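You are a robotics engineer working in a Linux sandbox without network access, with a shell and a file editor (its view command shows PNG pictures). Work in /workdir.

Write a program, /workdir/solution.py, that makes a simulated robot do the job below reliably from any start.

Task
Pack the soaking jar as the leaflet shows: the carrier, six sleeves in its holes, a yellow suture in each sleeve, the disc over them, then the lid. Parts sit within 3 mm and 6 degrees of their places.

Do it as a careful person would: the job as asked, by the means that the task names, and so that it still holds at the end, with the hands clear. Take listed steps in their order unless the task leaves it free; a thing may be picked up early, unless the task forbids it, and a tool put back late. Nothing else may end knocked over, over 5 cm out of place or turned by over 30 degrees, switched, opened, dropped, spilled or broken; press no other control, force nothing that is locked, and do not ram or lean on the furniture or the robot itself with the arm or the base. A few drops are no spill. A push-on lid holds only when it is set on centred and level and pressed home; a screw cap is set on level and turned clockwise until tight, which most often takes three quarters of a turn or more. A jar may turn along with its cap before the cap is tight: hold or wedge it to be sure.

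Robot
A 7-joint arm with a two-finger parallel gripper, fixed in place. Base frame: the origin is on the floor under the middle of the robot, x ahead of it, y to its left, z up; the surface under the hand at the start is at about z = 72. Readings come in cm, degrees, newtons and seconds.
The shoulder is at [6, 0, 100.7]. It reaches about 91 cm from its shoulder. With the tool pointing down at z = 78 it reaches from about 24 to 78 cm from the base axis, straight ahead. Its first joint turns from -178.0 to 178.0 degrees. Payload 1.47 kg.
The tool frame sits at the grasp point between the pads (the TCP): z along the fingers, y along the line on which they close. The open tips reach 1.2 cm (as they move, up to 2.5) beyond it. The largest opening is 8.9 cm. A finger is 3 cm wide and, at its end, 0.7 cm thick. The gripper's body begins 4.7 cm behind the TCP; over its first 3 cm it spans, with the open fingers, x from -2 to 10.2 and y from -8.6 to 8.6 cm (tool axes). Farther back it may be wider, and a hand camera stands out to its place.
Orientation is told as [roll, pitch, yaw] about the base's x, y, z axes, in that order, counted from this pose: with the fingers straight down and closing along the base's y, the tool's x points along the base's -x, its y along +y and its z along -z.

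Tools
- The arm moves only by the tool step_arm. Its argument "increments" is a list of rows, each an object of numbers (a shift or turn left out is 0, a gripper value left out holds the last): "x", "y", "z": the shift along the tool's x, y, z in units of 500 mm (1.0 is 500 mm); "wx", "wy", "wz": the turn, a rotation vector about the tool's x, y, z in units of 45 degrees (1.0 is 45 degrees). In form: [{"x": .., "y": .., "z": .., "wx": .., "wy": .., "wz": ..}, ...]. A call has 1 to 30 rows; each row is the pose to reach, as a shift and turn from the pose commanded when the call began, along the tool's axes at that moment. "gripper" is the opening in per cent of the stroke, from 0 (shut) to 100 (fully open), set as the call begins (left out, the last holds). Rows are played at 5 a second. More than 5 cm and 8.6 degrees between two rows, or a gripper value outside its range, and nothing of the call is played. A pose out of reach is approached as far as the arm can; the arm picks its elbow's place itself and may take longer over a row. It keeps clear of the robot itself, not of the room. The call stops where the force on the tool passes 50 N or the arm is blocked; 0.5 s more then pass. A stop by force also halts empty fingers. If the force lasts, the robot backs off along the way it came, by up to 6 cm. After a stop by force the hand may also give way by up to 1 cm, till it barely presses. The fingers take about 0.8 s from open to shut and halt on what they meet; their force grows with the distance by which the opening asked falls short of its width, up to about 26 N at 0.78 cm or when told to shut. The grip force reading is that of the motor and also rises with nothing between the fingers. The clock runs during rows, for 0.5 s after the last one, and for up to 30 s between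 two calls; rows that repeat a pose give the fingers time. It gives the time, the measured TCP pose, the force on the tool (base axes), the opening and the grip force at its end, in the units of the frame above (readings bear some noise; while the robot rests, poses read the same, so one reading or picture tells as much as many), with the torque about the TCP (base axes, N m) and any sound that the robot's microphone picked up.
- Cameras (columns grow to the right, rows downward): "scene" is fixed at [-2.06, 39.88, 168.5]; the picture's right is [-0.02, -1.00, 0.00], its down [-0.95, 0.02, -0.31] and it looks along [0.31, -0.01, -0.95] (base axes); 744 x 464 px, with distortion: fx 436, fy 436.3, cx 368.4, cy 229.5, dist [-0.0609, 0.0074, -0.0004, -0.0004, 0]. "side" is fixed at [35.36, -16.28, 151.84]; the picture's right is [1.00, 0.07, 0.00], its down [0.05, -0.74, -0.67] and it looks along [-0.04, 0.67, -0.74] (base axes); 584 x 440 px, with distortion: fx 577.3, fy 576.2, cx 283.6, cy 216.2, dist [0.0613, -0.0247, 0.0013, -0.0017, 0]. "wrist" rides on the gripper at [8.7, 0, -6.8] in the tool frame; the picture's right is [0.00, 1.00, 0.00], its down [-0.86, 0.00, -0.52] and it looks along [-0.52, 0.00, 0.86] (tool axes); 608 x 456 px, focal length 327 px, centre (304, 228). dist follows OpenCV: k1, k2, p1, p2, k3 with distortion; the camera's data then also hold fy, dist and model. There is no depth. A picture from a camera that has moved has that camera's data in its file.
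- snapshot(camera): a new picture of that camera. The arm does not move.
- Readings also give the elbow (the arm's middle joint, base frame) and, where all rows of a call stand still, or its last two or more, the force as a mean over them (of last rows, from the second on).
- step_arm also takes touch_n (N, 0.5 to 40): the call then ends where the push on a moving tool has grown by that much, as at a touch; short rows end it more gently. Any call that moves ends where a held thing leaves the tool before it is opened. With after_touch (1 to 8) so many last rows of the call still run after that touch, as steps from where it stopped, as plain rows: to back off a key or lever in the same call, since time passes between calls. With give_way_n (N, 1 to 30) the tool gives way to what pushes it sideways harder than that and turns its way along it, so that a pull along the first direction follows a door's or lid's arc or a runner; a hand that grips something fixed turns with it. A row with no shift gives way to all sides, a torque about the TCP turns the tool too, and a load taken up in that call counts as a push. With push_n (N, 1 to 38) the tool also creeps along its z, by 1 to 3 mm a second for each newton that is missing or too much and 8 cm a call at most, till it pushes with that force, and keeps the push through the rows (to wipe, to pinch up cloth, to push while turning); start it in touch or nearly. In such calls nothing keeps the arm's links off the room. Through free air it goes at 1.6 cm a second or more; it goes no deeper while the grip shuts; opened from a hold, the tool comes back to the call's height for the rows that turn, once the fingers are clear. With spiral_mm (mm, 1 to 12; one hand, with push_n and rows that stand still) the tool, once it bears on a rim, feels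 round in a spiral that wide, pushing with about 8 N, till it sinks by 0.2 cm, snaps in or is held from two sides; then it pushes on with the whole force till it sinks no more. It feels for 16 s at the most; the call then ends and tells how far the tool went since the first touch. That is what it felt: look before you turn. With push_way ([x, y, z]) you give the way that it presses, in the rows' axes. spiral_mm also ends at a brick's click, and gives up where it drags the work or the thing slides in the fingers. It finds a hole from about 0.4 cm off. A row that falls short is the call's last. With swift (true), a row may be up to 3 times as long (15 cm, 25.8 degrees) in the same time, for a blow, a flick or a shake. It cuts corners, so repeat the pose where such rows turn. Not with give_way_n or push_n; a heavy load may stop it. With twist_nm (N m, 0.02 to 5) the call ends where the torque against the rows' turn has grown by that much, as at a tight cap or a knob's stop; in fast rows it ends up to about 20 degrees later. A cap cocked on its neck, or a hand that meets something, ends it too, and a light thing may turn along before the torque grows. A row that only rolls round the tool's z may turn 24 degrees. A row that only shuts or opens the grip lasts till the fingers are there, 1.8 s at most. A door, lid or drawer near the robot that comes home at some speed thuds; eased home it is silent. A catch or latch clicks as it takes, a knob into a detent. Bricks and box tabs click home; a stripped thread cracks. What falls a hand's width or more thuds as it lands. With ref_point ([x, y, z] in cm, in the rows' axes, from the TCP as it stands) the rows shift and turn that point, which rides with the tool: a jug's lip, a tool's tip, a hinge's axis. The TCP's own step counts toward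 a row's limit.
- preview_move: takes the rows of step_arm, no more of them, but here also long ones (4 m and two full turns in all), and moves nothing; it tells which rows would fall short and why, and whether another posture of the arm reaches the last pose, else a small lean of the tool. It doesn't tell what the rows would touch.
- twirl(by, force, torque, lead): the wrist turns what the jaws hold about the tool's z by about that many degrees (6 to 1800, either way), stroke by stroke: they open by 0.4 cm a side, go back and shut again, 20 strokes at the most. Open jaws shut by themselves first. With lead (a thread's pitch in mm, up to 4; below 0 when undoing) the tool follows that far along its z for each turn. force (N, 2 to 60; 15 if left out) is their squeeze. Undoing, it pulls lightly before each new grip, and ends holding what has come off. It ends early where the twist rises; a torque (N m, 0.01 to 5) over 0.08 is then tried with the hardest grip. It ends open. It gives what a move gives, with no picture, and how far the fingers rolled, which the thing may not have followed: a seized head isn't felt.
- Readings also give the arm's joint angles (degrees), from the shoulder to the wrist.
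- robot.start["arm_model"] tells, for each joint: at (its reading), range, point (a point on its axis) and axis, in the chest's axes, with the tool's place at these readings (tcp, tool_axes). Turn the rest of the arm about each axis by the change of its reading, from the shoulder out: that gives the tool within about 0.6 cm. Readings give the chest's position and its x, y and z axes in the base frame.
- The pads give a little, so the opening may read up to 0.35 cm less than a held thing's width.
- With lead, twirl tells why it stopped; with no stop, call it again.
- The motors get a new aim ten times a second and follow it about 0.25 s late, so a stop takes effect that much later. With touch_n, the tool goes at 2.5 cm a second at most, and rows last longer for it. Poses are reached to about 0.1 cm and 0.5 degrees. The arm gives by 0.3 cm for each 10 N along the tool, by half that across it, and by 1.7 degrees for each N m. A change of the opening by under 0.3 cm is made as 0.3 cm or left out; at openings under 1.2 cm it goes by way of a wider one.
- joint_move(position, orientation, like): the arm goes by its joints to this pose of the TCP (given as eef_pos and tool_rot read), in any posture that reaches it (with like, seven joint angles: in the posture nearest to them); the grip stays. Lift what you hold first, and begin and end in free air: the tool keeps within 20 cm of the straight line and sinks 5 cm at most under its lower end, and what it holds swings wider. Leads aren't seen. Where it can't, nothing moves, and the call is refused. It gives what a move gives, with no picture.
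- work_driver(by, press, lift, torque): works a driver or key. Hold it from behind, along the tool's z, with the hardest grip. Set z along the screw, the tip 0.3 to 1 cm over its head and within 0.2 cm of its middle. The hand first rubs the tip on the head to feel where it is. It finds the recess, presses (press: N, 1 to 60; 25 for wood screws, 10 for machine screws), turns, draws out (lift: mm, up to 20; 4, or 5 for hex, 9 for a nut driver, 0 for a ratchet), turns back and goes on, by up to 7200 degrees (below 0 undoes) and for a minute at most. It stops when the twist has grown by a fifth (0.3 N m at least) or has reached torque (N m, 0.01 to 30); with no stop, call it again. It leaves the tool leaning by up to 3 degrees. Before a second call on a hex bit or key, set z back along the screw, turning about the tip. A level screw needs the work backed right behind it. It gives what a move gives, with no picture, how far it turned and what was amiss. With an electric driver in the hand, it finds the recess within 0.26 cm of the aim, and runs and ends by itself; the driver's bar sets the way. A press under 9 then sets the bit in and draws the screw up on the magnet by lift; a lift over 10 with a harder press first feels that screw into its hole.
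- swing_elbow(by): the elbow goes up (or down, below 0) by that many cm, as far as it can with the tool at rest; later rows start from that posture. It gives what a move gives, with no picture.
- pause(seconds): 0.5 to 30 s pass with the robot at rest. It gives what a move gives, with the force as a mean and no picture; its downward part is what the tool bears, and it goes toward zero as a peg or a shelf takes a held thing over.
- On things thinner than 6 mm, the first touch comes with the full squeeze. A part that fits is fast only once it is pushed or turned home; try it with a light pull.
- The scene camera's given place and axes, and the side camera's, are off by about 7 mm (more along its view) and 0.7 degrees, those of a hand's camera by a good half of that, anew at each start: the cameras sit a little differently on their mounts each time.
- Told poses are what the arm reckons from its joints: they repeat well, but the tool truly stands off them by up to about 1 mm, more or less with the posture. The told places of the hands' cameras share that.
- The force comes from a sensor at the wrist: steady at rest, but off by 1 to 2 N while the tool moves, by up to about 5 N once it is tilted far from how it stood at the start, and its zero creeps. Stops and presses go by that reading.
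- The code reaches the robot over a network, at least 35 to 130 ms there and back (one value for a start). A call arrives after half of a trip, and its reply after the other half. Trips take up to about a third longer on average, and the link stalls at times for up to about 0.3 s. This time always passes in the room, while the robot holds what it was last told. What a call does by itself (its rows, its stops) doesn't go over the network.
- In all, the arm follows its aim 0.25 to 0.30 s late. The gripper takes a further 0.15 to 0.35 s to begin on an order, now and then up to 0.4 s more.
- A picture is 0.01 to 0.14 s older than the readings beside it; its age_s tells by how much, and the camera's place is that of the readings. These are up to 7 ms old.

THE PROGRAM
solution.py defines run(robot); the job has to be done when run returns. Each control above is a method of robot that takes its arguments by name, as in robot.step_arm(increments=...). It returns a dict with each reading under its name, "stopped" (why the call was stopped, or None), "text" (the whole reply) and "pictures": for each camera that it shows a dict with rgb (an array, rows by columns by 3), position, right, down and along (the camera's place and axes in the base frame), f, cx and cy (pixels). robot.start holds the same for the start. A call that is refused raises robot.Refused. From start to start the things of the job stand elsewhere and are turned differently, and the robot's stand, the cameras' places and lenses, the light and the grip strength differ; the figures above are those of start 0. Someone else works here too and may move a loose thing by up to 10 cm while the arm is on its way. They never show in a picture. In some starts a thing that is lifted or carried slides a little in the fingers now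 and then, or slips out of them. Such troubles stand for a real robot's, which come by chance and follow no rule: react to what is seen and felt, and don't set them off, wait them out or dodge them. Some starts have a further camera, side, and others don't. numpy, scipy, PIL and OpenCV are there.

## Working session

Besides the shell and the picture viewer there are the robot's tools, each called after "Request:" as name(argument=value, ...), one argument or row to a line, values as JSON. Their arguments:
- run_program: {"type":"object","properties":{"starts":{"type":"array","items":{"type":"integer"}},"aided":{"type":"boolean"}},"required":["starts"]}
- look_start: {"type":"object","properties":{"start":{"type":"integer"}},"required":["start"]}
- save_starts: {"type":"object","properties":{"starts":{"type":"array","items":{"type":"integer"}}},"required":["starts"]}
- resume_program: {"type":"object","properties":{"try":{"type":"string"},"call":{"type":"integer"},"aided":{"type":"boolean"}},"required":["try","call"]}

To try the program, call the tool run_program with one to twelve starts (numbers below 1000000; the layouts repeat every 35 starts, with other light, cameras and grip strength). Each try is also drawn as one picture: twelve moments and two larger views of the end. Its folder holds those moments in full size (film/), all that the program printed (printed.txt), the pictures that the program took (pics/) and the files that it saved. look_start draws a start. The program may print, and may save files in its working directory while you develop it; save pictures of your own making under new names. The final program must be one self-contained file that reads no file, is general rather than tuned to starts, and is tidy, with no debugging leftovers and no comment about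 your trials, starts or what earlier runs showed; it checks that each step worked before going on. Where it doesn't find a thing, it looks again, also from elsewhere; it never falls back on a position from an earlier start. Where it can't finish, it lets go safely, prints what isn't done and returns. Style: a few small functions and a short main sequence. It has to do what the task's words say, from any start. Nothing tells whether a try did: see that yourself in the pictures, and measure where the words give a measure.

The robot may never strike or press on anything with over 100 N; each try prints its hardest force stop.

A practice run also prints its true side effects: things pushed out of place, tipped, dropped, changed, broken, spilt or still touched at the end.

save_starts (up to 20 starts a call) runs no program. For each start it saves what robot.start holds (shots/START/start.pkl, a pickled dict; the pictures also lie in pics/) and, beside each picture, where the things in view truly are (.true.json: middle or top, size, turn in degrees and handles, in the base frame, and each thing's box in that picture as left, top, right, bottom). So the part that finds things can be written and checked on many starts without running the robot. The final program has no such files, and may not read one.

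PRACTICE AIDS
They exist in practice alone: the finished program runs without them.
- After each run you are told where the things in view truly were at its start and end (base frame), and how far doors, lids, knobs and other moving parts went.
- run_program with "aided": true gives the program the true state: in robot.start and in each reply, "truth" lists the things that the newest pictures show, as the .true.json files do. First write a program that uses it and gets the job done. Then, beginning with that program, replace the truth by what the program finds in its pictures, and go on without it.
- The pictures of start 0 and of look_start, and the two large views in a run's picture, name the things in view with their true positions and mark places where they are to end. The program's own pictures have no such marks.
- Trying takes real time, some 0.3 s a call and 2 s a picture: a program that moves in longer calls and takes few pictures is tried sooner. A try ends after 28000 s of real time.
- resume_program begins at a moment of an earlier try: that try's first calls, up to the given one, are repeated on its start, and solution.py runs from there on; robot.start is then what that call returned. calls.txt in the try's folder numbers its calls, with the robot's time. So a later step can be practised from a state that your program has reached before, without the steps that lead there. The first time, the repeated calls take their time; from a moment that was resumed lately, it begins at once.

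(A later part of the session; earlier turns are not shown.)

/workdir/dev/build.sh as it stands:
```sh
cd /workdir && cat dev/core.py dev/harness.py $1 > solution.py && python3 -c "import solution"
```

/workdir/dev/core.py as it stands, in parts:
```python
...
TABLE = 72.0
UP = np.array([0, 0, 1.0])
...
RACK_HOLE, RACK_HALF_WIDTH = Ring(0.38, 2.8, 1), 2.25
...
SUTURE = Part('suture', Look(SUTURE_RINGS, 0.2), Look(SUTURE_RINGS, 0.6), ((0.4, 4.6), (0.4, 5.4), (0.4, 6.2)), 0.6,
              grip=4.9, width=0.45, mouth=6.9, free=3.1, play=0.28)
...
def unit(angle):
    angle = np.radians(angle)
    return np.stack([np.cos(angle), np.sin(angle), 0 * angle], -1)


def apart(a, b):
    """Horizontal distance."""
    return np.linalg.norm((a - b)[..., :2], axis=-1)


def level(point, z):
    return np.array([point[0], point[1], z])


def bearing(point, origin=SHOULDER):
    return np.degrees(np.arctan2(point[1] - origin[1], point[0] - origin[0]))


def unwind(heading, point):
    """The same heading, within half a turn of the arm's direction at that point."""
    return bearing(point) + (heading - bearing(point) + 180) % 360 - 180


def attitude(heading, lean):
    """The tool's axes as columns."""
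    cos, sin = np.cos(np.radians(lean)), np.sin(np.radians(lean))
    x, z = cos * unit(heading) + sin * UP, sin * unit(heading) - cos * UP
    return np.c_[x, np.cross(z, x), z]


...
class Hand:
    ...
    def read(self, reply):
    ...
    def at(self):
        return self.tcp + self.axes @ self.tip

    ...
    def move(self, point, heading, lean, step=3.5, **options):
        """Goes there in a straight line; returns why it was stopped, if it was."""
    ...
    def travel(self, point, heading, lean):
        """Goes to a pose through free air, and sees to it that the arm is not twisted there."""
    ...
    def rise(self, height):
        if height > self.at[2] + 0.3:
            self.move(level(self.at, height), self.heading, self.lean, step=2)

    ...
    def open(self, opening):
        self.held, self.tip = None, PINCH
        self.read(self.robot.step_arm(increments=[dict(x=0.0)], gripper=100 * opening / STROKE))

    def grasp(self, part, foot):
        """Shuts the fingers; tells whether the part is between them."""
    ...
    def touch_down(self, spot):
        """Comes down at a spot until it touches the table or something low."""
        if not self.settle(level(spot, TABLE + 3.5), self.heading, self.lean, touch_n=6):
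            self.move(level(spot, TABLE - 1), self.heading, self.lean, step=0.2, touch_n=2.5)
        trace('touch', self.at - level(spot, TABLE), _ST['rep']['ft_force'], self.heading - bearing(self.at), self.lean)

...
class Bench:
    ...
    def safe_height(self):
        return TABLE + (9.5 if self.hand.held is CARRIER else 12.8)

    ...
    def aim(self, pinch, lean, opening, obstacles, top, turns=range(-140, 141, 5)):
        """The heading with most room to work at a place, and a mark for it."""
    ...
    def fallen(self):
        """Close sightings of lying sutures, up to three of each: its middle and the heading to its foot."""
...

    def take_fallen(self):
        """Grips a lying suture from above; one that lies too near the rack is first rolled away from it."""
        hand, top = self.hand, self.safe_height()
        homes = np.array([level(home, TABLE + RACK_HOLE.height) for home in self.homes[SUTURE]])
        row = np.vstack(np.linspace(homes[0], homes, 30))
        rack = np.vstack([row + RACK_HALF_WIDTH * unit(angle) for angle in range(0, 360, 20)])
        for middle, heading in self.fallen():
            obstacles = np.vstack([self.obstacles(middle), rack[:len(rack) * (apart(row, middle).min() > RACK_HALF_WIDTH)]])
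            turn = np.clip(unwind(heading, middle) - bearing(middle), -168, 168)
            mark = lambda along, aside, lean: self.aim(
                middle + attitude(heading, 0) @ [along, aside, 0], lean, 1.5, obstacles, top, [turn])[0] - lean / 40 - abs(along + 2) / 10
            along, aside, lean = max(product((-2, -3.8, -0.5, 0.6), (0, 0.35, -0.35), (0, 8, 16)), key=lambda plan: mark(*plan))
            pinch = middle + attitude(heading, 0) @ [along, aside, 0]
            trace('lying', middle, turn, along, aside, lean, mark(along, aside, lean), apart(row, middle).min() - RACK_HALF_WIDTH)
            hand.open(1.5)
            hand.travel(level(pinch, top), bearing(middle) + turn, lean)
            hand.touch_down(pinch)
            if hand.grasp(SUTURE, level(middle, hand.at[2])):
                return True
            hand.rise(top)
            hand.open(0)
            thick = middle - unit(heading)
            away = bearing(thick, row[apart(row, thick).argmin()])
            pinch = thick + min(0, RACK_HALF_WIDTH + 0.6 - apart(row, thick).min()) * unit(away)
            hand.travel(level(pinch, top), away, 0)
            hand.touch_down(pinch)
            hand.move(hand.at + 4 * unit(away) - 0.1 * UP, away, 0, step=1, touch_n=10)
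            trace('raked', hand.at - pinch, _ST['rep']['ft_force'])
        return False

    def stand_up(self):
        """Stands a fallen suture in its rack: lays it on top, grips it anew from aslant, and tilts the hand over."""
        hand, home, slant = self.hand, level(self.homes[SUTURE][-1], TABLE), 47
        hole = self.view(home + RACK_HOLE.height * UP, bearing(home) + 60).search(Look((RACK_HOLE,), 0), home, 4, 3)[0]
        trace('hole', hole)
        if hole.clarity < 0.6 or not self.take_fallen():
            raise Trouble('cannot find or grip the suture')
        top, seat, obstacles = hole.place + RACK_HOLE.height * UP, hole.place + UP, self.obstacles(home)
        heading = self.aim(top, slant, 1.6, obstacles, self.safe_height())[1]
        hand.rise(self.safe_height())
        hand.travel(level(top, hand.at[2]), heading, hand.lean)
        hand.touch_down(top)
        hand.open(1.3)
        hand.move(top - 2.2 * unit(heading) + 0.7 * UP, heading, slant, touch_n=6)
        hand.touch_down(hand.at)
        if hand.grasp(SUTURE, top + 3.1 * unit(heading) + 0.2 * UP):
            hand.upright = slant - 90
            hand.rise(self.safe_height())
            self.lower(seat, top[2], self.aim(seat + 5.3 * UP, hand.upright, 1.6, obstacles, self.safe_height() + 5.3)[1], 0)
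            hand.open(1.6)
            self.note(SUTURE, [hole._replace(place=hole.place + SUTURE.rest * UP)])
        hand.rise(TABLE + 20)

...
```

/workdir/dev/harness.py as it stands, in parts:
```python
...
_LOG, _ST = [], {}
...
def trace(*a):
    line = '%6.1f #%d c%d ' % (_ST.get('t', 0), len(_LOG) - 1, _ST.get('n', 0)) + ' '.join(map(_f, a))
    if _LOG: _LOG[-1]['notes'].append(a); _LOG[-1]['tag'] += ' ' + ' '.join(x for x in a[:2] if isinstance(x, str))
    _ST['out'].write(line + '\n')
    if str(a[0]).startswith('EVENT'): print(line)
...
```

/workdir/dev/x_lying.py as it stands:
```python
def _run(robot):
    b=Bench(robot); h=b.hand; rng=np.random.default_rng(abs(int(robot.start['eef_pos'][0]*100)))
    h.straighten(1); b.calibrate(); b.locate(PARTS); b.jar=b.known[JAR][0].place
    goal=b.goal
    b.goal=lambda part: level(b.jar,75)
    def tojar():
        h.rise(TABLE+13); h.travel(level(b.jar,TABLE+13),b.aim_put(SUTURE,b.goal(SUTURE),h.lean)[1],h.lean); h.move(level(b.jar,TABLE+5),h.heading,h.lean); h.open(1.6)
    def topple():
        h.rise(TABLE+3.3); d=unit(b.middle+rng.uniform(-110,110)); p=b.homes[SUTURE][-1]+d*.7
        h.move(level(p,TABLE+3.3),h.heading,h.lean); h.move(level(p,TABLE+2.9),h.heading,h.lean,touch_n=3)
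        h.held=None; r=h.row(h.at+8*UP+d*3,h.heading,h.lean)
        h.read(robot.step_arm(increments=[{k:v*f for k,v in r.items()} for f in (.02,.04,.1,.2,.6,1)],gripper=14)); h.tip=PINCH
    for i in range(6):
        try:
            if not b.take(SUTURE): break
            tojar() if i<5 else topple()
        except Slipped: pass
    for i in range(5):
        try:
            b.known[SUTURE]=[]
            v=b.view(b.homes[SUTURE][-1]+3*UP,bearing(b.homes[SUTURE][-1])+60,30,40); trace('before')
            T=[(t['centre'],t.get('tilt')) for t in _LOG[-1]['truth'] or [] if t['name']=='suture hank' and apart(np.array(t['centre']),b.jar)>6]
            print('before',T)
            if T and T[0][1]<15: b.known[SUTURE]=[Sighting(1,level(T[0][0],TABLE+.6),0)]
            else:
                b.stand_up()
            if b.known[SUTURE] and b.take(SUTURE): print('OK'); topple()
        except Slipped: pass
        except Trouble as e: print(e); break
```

View /workdir/runs/020_start3/film/09_401s.png

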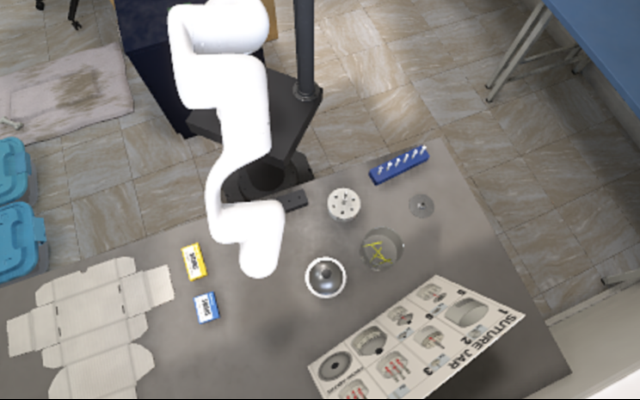

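```bash
cd /workdir; python3 - <<'EOF'
s=open('dev/core.py').read()
def rep(a,b):
    global s
    assert s.count(a)==1,(s.count(a),a); s=s.replace(a,b)
i=s.index("    def take_fallen("); j=s.index("    def stand_up(")
s=s[:i]+'''    def roll_away(self, point, row):
        """Rolls what lies at a point away from the rack, under the shut fingertips."""
        hand, hole = self.hand, row[apart(row, point).argmin()]
        away = bearing(point, hole)
        spot = hole + (RACK_HALF_WIDTH + 0.6) * unit(away)
        hand.rise(self.safe_height())
        hand.open(0)
        hand.travel(level(spot, hand.at[2]), away, 0)
        hand.touch_down(spot)
        hand.move(hand.at + 3 * unit(away) - 0.1 * UP, away, 0, step=1, touch_n=10)
        trace('raked', hand.at - spot, _ST['rep']['ft_force'])

    def take_fallen(self):
        """Grips a lying suture from above, where there is room and if possible by its thick part."""
        hand, top = self.hand, self.safe_height()
        homes = np.array([level(home, TABLE + RACK_HOLE.height) for home in self.homes[SUTURE]])
        row = np.vstack(np.linspace(homes[0], homes, 30))
        rack = np.vstack([row + RACK_HALF_WIDTH * unit(angle) for angle in range(0, 360, 20)])
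        flaws = {-2: 0, -3.8: 0.15, -0.5: 0.15, 0.6: 0.3}
        for middle, heading in self.fallen():
            gap = apart(row, middle).min() - RACK_HALF_WIDTH
            obstacles = np.vstack([self.obstacles(middle)] + [rack] * int(gap > 0))
            turn = np.clip(unwind(heading, middle) - bearing(middle), -168, 168)
            pinch = lambda along, aside: middle + attitude(heading, 0) @ [along, aside, 0]
            mark = lambda along, aside, lean: self.aim(pinch(along, aside), lean, 1.5, obstacles, top, [turn])[0] - lean / 40 - flaws[along]
            along, aside, lean = max(product(flaws, (0, 0.35, -0.35), (0, 8, 16)), key=lambda plan: mark(*plan))
            trace('lying', middle, turn, along, aside, lean, mark(along, aside, lean), gap)
            hand.open(1.5)
            hand.travel(level(pinch(along, aside), top), bearing(middle) + turn, lean)
            hand.touch_down(pinch(along, aside))
            if hand.grasp(SUTURE, level(middle, hand.at[2])):
                return True
            if 0 < gap < 2:
                self.roll_away(middle, row)
            else:
                flaws[along] += 0.4
        return False

'''+s[j:]
open('dev/core.py','w').write(s)
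x=open('dev/x_lying.py').read()
i=x.index("    for i in range(5):")
x=x[:i]+'''    H=np.array(b.homes[SUTURE]); c=H.mean(0); d=np.linalg.svd(H-c)[2][0]; a=np.degrees(np.arctan2(d[1],d[0])); n=unit(a+90)*np.sign(unit(a+90)@unit(b.middle))
    for i in range(5):
        try:
            if not b.take_fallen(): print('FAILED'); break
            print('OK'); h.rise(TABLE+12); p=c+d*rng.uniform(-5,5)+n*(2.25+rng.uniform(.4,1.0))
            h.travel(level(p,TABLE+12),a+rng.choice([0,180])+rng.uniform(-8,8),0); h.move(level(p,TABLE+3.0),h.heading,0,touch_n=3); h.open(1.5)
        except Slipped: pass
'''
open('dev/x_rake.py','w').write(x.replace("uniform(-110,110)","uniform(-30,30)"))
EOF
sh dev/build.sh dev/x_rake.py
```

```text
(no output)
```

Request:
run_program(
  starts=[26,9],
)

```text
start 26: the program ran to its end; ended at 708 s after 304 calls; force stops 0; side effects: none; picture: runs/021_start26/film.png
truly, at the start (base frame, cm): suture carrier middle [29.6, 41.2, 77.5], turned 32.0 degrees; needle sleeve middle [9.7, 56.9, 75.5], turned -42.0 degrees; needle sleeve middle [12.0, 54.9, 75.5], turned -42.0 degrees; needle sleeve middle [14.2, 52.9, 75.5], turned -42.0 degrees; needle sleeve middle [16.4, 50.9, 75.5], turned -42.0 degrees; needle sleeve middle [18.7, 48.9, 75.5], turned -42.0 degrees; needle sleeve middle [20.9, 46.9, 75.5], turned -42.0 degrees; suture hank middle [40.8, 35.9, 75.7], turned -70.0 degrees; suture hank middle [41.8, 33.1, 75.7], turned -70.0 degrees; suture hank middle [42.8, 30.3, 75.7], turned -70.0 degrees; suture hank middle [43.8, 27.5, 75.7], turned -70.0 degrees; suture hank middle [44.9, 24.6, 75.7], turned -70.0 degrees; suture hank middle [45.9, 21.8, 75.7], turned -70.0 degrees; hold-down disc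 middle [22.4, 61.1, 72.8], turned 37.0 degrees; glass soaking jar middle [43.3, 50.6, 76.0], turned 27.0 degrees; domed lid middle [60.2, 36.6, 75.5], turned 16.0 degrees
truly, at the end (base frame, cm): suture carrier middle [29.6, 41.2, 77.5], turned 32.0 degrees; needle sleeve middle [9.7, 56.9, 75.5], turned -42.0 degrees; needle sleeve middle [12.0, 54.9, 75.5], turned -42.0 degrees; needle sleeve middle [14.2, 52.9, 75.5], turned -42.0 degrees; needle sleeve middle [16.4, 50.9, 75.5], turned -42.0 degrees; needle sleeve middle [18.7, 48.9, 75.5], turned -42.0 degrees; needle sleeve middle [20.9, 46.9, 75.5], turned -42.0 degrees; suture hank middle [43.9, 50.9, 73.2], turned -42.0 degrees; suture hank middle [45.5, 48.4, 72.8], turned 130.0 degrees; suture hank middle [42.7, 51.0, 72.8], turned 178.0 degrees; suture hank middle [47.2, 27.2, 72.2], turned 19.0 degrees; suture hank middle [43.8, 49.2, 72.8], turned 164.0 degrees; suture hank middle [39.9, 50.3, 72.8], turned -4.0 degrees; hold-down disc middle [22.4, 61.1, 72.8], turned 37.0 degrees; glass soaking jar middle [43.3, 50.6, 76.0], turned 27.0 degrees; domed lid middle [60.2, 36.6, 75.5], turned 16.0 degrees
  88.7 #14 c36 EVENT travel True -98.60 [-0.01 -0.06 -0.02]
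OK
OK
OK
OK
OK
real 1060 s, 38 pictures

start 9: the program ran to its end; ended at 671 s after 292 calls; force stops 0; side effects: none; picture: runs/021_start9/film.png
truly, at the start (base frame, cm): suture carrier middle [30.8, 42.1, 77.5], turned -131.0 degrees; needle sleeve middle [11.7, 58.7, 75.5], turned -27.0 degrees; needle sleeve middle [14.4, 57.4, 75.5], turned -27.0 degrees; needle sleeve middle [17.0, 56.0, 75.5], turned -27.0 degrees; needle sleeve middle [19.7, 54.7, 75.5], turned -27.0 degrees; needle sleeve middle [22.4, 53.3, 75.5], turned -27.0 degrees; needle sleeve middle [25.1, 52.0, 75.5], turned -27.0 degrees; suture hank middle [40.4, 32.6, 75.7], turned -34.0 degrees; suture hank middle [42.9, 30.9, 75.7], turned -34.0 degrees; suture hank middle [45.4, 29.2, 75.7], turned -34.0 degrees; suture hank middle [47.8, 27.5, 75.7], turned -34.0 degrees; suture hank middle [50.3, 25.8, 75.7], turned -34.0 degrees; suture hank middle [52.8, 24.1, 75.7], turned -34.0 degrees; hold-down disc middle [47.9, 59.3, 72.8], turned 85.0 degrees; glass soaking jar middle [21.0, 73.3, 76.0], turned -136.0 degrees; domed lid middle [54.1, 45.8, 75.5], turned -116.0 degrees
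truly, at the end (base frame, cm): suture carrier middle [30.7, 42.0, 77.5], turned -131.0 degrees; needle sleeve middle [11.7, 58.7, 75.5], turned -27.0 degrees; needle sleeve middle [14.4, 57.4, 75.5], turned -27.0 degrees; needle sleeve middle [17.0, 56.0, 75.5], turned -27.0 degrees; needle sleeve middle [19.7, 54.7, 75.5], turned -27.0 degrees; needle sleeve middle [22.4, 53.3, 75.5], turned -27.0 degrees; needle sleeve middle [25.1, 52.0, 75.5], turned -27.0 degrees; suture hank middle [21.0, 73.5, 72.8], turned -25.0 degrees; suture hank middle [20.2, 73.6, 73.1], turned -119.0 degrees; suture hank middle [47.6, 31.6, 72.2], turned 52.0 degrees; suture hank middle [47.3, 27.3, 75.7], turned -61.0 degrees; suture hank middle [20.2, 73.6, 73.4], turned -173.0 degrees; suture hank middle [53.7, 40.3, 72.2], turned 98.0 degrees; hold-down disc middle [47.9, 59.3, 72.8], turned 85.0 degrees; glass soaking jar middle [21.0, 73.3, 76.0], turned -136.0 degrees; domed lid middle [54.1, 45.8, 75.5], turned -116.0 degrees
 137.3 #16 c66 EVENT stop stopped in row 5: the held thing left the tool; the commanded pose is  [47.88, 27.67, 87.8] [0.7, 0.0, 0.1]
 137.3 #16 c66 EVENT slip suture [47.75 27.51 80.21]
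 181.6 #18 c89 EVENT stop stopped in row 7: the held thing left the tool; the commanded pose is  [34.5, 48.69, 92.66] [0.4, -0.2, 0.1]
 181.6 #18 c89 EVENT slip suture [34.52 48.62 85.01]
OK
OK
OK
OK
OK
real 985 s, 41 pictures
```

```bash
cd /workdir; for s in 26 9; do grep -v "survey\|plan\|straighten\| rod \| at \|above\|before" runs/021_start$s/out.txt | cut -c1-110 | awk '/lying/{p=1} p' | head -60; echo; done
```

```text
 237.2 #21 c114 lying [43.67 31.48 72.  ] -116.98 -2 0 0 0.42 -1.08
 254.2 #21 c120 touch [-0.01  0.01  2.85] [-0.2, 0.3, 0.4] -119.04 -0.20
 255.4 #21 c121 gripped suture 0.43
 276.9 #23 c130 lying [47.43 27.06 72.  ] -107.09 -3.80 -0.35 0 -1.29 0.90
 293.4 #23 c136 touch [-0.02  0.06  2.8 ] [-0.1, 0.4, 0.1] -111.08 0.00
 294.7 #23 c137 gripped suture 0.00
 315.3 #23 c145 touch [ 0.01 -0.01  0.31] [-0.1, 0.5, 0.6] -15.42 -0.10
 317.5 #23 c146 raked [ 2.87  0.9  -2.58] [-0.2, 0.4, 0.0]
 323.5 #24 c149 lying [48.19 27.27 72.  ] -109.29 -3.80 -0.35 0 -0.62 1.68
 343.1 #24 c155 touch [0.12 0.02 0.06] [0.0, 0.3, 0.2] -113.05 0.10
 344.6 #24 c156 gripped suture 0.43
 366.1 #26 c165 lying [46.31 29.99 72.  ] -114.36 -3.80 -0.35 0 -1.22 0.88
 380.2 #26 c169 touch [ 0.02 -0.    2.63] [-0.3, 0.4, 0.1] -117.78 -0.30
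 381.5 #26 c170 gripped suture 0.00
 399.8 #26 c176 touch [-0.04 -0.01  0.35] [-0.2, 0.5, 0.3] -16.86 0.00
 402.0 #26 c177 raked [ 2.84  1.04 -2.62] [-0.3, 0.5, 0.1]
 408.0 #27 c180 lying [46.93 30.11 72.  ] -116.80 -3.80 -0.35 0 -0.62 1.51
 425.1 #27 c184 touch [-0.01  0.08  0.07] [-0.1, 0.7, 0.3] -120.02 0.20
 426.6 #27 c185 gripped suture 0.43
 449.3 #29 c194 lying [45.47 31.42 72.  ] 73.47 -2 0.35 0 -1.49 0.57
 460.1 #29 c199 touch [ 0.   -0.02  2.86] [-0.5, 0.6, 0.6] 76.00 -0.30
 461.4 #29 c200 gripped suture 0.00
 480.3 #29 c207 touch [0.02 0.04 0.32] [-0.6, 0.7, 0.3] -19.13 -0.10
 482.6 #29 c208 raked [ 2.87  0.96 -2.55] [-0.3, 0.6, -0.2]
 488.6 #30 c211 lying [45.49 31.42 72.  ] 73.20 -2 0.35 0 -1.48 0.59
 501.1 #30 c217 touch [0.06 0.08 2.85] [-0.5, 0.4, 0.3] 75.25 -0.10
 502.6 #30 c218 gripped suture 0.00
 520.4 #30 c224 touch [0.11 0.   0.32] [-0.3, 0.7, 0.7] -18.93 0.00
 522.7 #30 c225 raked [ 2.82  1.01 -2.56] [-0.4, 0.5, 0.2]
 528.7 #31 c228 lying [45.54 31.31 72.  ] 73.30 -2 0.35 0 -1.54 0.60
 538.8 #31 c232 touch [-0.   -0.01  2.83] [-0.5, 0.4, 0.6] 75.63 -0.20
 540.3 #31 c233 gripped suture 0.00
 560.7 #31 c241 touch [-0.03 -0.05  0.33] [-0.3, 0.9, 0.4] -17.25 -0.10
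 563.0 #31 c242 raked [ 2.81  1.02 -2.59] [-0.3, 0.5, 0.2]
 569.4 #33 c246 lying [47.11 32.21 72.  ] 82.20 -3.80 0.35 0 0.17 2.39
 582.5 #33 c250 touch [0.02 0.07 0.03] [-0.4, 0.8, 0.6] 86.36 -0.10
 584.0 #33 c251 gripped suture 0.43
 602.0 #35 c260 lying [44.31 34.82 72.  ] 66.20 -2 0.35 0 -1.49 0.66
 614.0 #35 c266 touch [ 0.01 -0.04  2.83] [-0.7, 0.4, -0.1] 68.37 0.00
 615.2 #35 c267 gripped suture 0.00
 632.7 #35 c273 touch [0.01 0.01 0.32] [-0.2, 0.3, 0.6] -20.99 -0.20
 635.0 #35 c274 raked [ 2.79  1.02 -2.61] [-0.2, 0.6, 0.0]
 641.0 #36 c277 lying [44.59 34.93 72.  ] 67.53 -2 0.35 0 -1.29 0.96
 654.2 #36 c283 touch [ 0.06 -0.04  2.06] [-0.6, 0.7, 0.3] 69.43 -0.10
 655.7 #36 c284 gripped suture 0.00
 675.0 #36 c291 touch [0.02 0.02 0.32] [-0.4, 0.5, 0.6] -21.19 0.00
 677.2 #36 c292 raked [ 2.81  1.07 -2.59] [-0.3, 0.6, -0.1]
 683.2 #37 c295 lying [45.29 35.19 72.  ] 71.49 -2 0.35 0 -0.59 1.70
 696.1 #37 c299 touch [-0.    0.01  0.03] [-0.4, 0.4, 0.2] 73.83 -0.20
 697.6 #37 c300 gripped suture 0.43

 207.9 #21 c106 lying [56.43 26.21 72.  ] -86.36 -3.80 -0.35 0 -0.11 2.10
 224.1 #21 c110 touch [ 0.02 -0.02  0.12] [0.2, 0.4, 0.7] -89.96 0.00
 225.3 #21 c111 gripped suture 0.44
 245.4 #23 c120 lying [50.1  29.77 72.  ] -74.29 -3.80 -0.35 0 -1.27 0.85
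 258.6 #23 c124 touch [-0.03 -0.01  2.13] [0.3, 0.4, 0.8] -78.32 0.10
 259.9 #23 c125 gripped suture 0.00
 278.9 #23 c132 touch [0.07 0.02 0.4 ] [0.9, 0.1, 0.6] 25.02 -0.10
 281.1 #23 c133 raked [ 1.52  2.58 -2.5 ] [1.0, 0.7, -0.3]
 285.8 #24 c136 lying [50.52 30.46 72.  ] -77.67 -3.80 -0.35 0 -0.48 1.66
 302.9 #24 c141 touch [ 0.03 -0.01  0.13] [0.5, 0.7, 0.2] -81.51 -0.20
 304.3 #24 c142 gripped suture 0.44
 327.9 #26 c151 lying [44.72 33.15 72.  ] 101.65 -2 0.35 0 -1.53 0.57
 340.1 #26 c157 touch [-0.   -0.03  2.89] [0.0, 0.7, 0.2] 103.75 -0.10
 341.3 #26 c158 gripped suture 0.00
 361.2 #26 c166 touch [0.03 0.01 0.01] [0.9, 0.7, -0.3] 15.44 -0.10
 363.5 #26 c167 raked [ 1.7   2.49 -2.79] [0.1, -1.5, 2.8]
 373.1 #29 c174 lying [35.71 45.98 72.  ] -115.81 -3.80 -0.35 16 -0.49 11.90
 390.9 #29 c179 touch [-0.03 -0.02  0.26] [1.1, 1.3, 0.0] -119.04 16.20
 392.1 #29 c180 gripped suture 0.00
 402.2 #30 c184 lying [35.72 45.94 72.  ] -117.05 -3.80 -0.35 16 -0.88 11.86
 421.7 #30 c190 touch [-0.01  0.05  0.24] [0.5, 1.0, 0.0] -120.29 16.30
 422.9 #30 c191 gripped suture 0.00
 432.8 #31 c195 lying [35.68 45.89 72.  ] -118.43 -2 -0.35 8 -1.02 11.82
 448.6 #31 c200 touch [-0.02  0.06  2.48] [0.9, 0.5, -0.6] -119.89 8.20
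 449.8 #31 c201 gripped suture 0.00
 461.2 #33 c207 lying [35.7  45.92 72.  ] -118.26 -3.80 -0.35 16 -1.24 11.85
 480.4 #33 c213 touch [-0.02  0.01  0.23] [0.4, 0.5, 0.7] -121.33 16.00
 481.7 #33 c214 gripped suture 0.00
 491.9 #34 c218 lying [35.74 45.9  72.  ] -118.06 -2 -0.35 8 -1.38 11.81
 511.3 #34 c224 touch [ 0.01 -0.06  0.19] [0.1, 0.7, -0.1] -119.55 8.50
 512.5 #34 c225 gripped suture 0.44
 536.6 #36 c235 lying [49.64 30.44 72.  ] 103.98 -2 0.35 0 -1.24 1.13
 549.7 #36 c241 touch [-0.    0.1   2.12] [0.4, 0.8, -0.2] 105.98 0.10
 550.9 #36 c242 gripped suture 0.00
 568.1 #36 c248 touch [ 0.02 -0.01  0.39] [0.6, 0.7, 0.3] 23.15 -0.20
 570.3 #36 c249 raked [ 1.65  2.61 -2.41] [0.1, 0.2, 1.7]
 575.1 #37 c252 lying [50.27 31.28 72.  ] 106.64 -2 0.35 0 -0.33 2.18
 590.8 #37 c258 touch [0.03 0.09 0.09] [0.6, 0.7, -0.5] 108.39 -0.10
 592.2 #37 c259 gripped suture 0.44
 609.7 #39 c268 lying [51.22 28.97 72.  ] 115.32 -2 0.35 0 -1.39 0.81
 620.7 #39 c272 touch [0.04 0.02 2.15] [0.7, 1.4, -0.2] 116.99 0.00
 621.9 #39 c273 gripped suture 0.00
 639.6 #39 c279 touch [-0.01  0.    0.39] [0.8, 0.7, -0.2] 23.64 -0.20
 641.8 #39 c280 raked [ 1.68  2.51 -2.53] [0.7, 0.8, -0.9]
 646.5 #40 c283 lying [51.58 29.51 72.  ] 117.93 -3.80 0.35 0 -0.75 1.47
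 659.9 #40 c287 touch [-0.03  0.06  0.12] [0.6, 1.0, 0.2] 121.05 0.30
 661.1 #40 c288 gripped suture 0.44
```

```bash
cd /workdir; sed -i 's/(0, 0.35, -0.35), (0, 8, 16))/(0, 0.35, -0.35), (0, 8))/' dev/core.py; sh dev/build.sh
```

```text
(no output)
```

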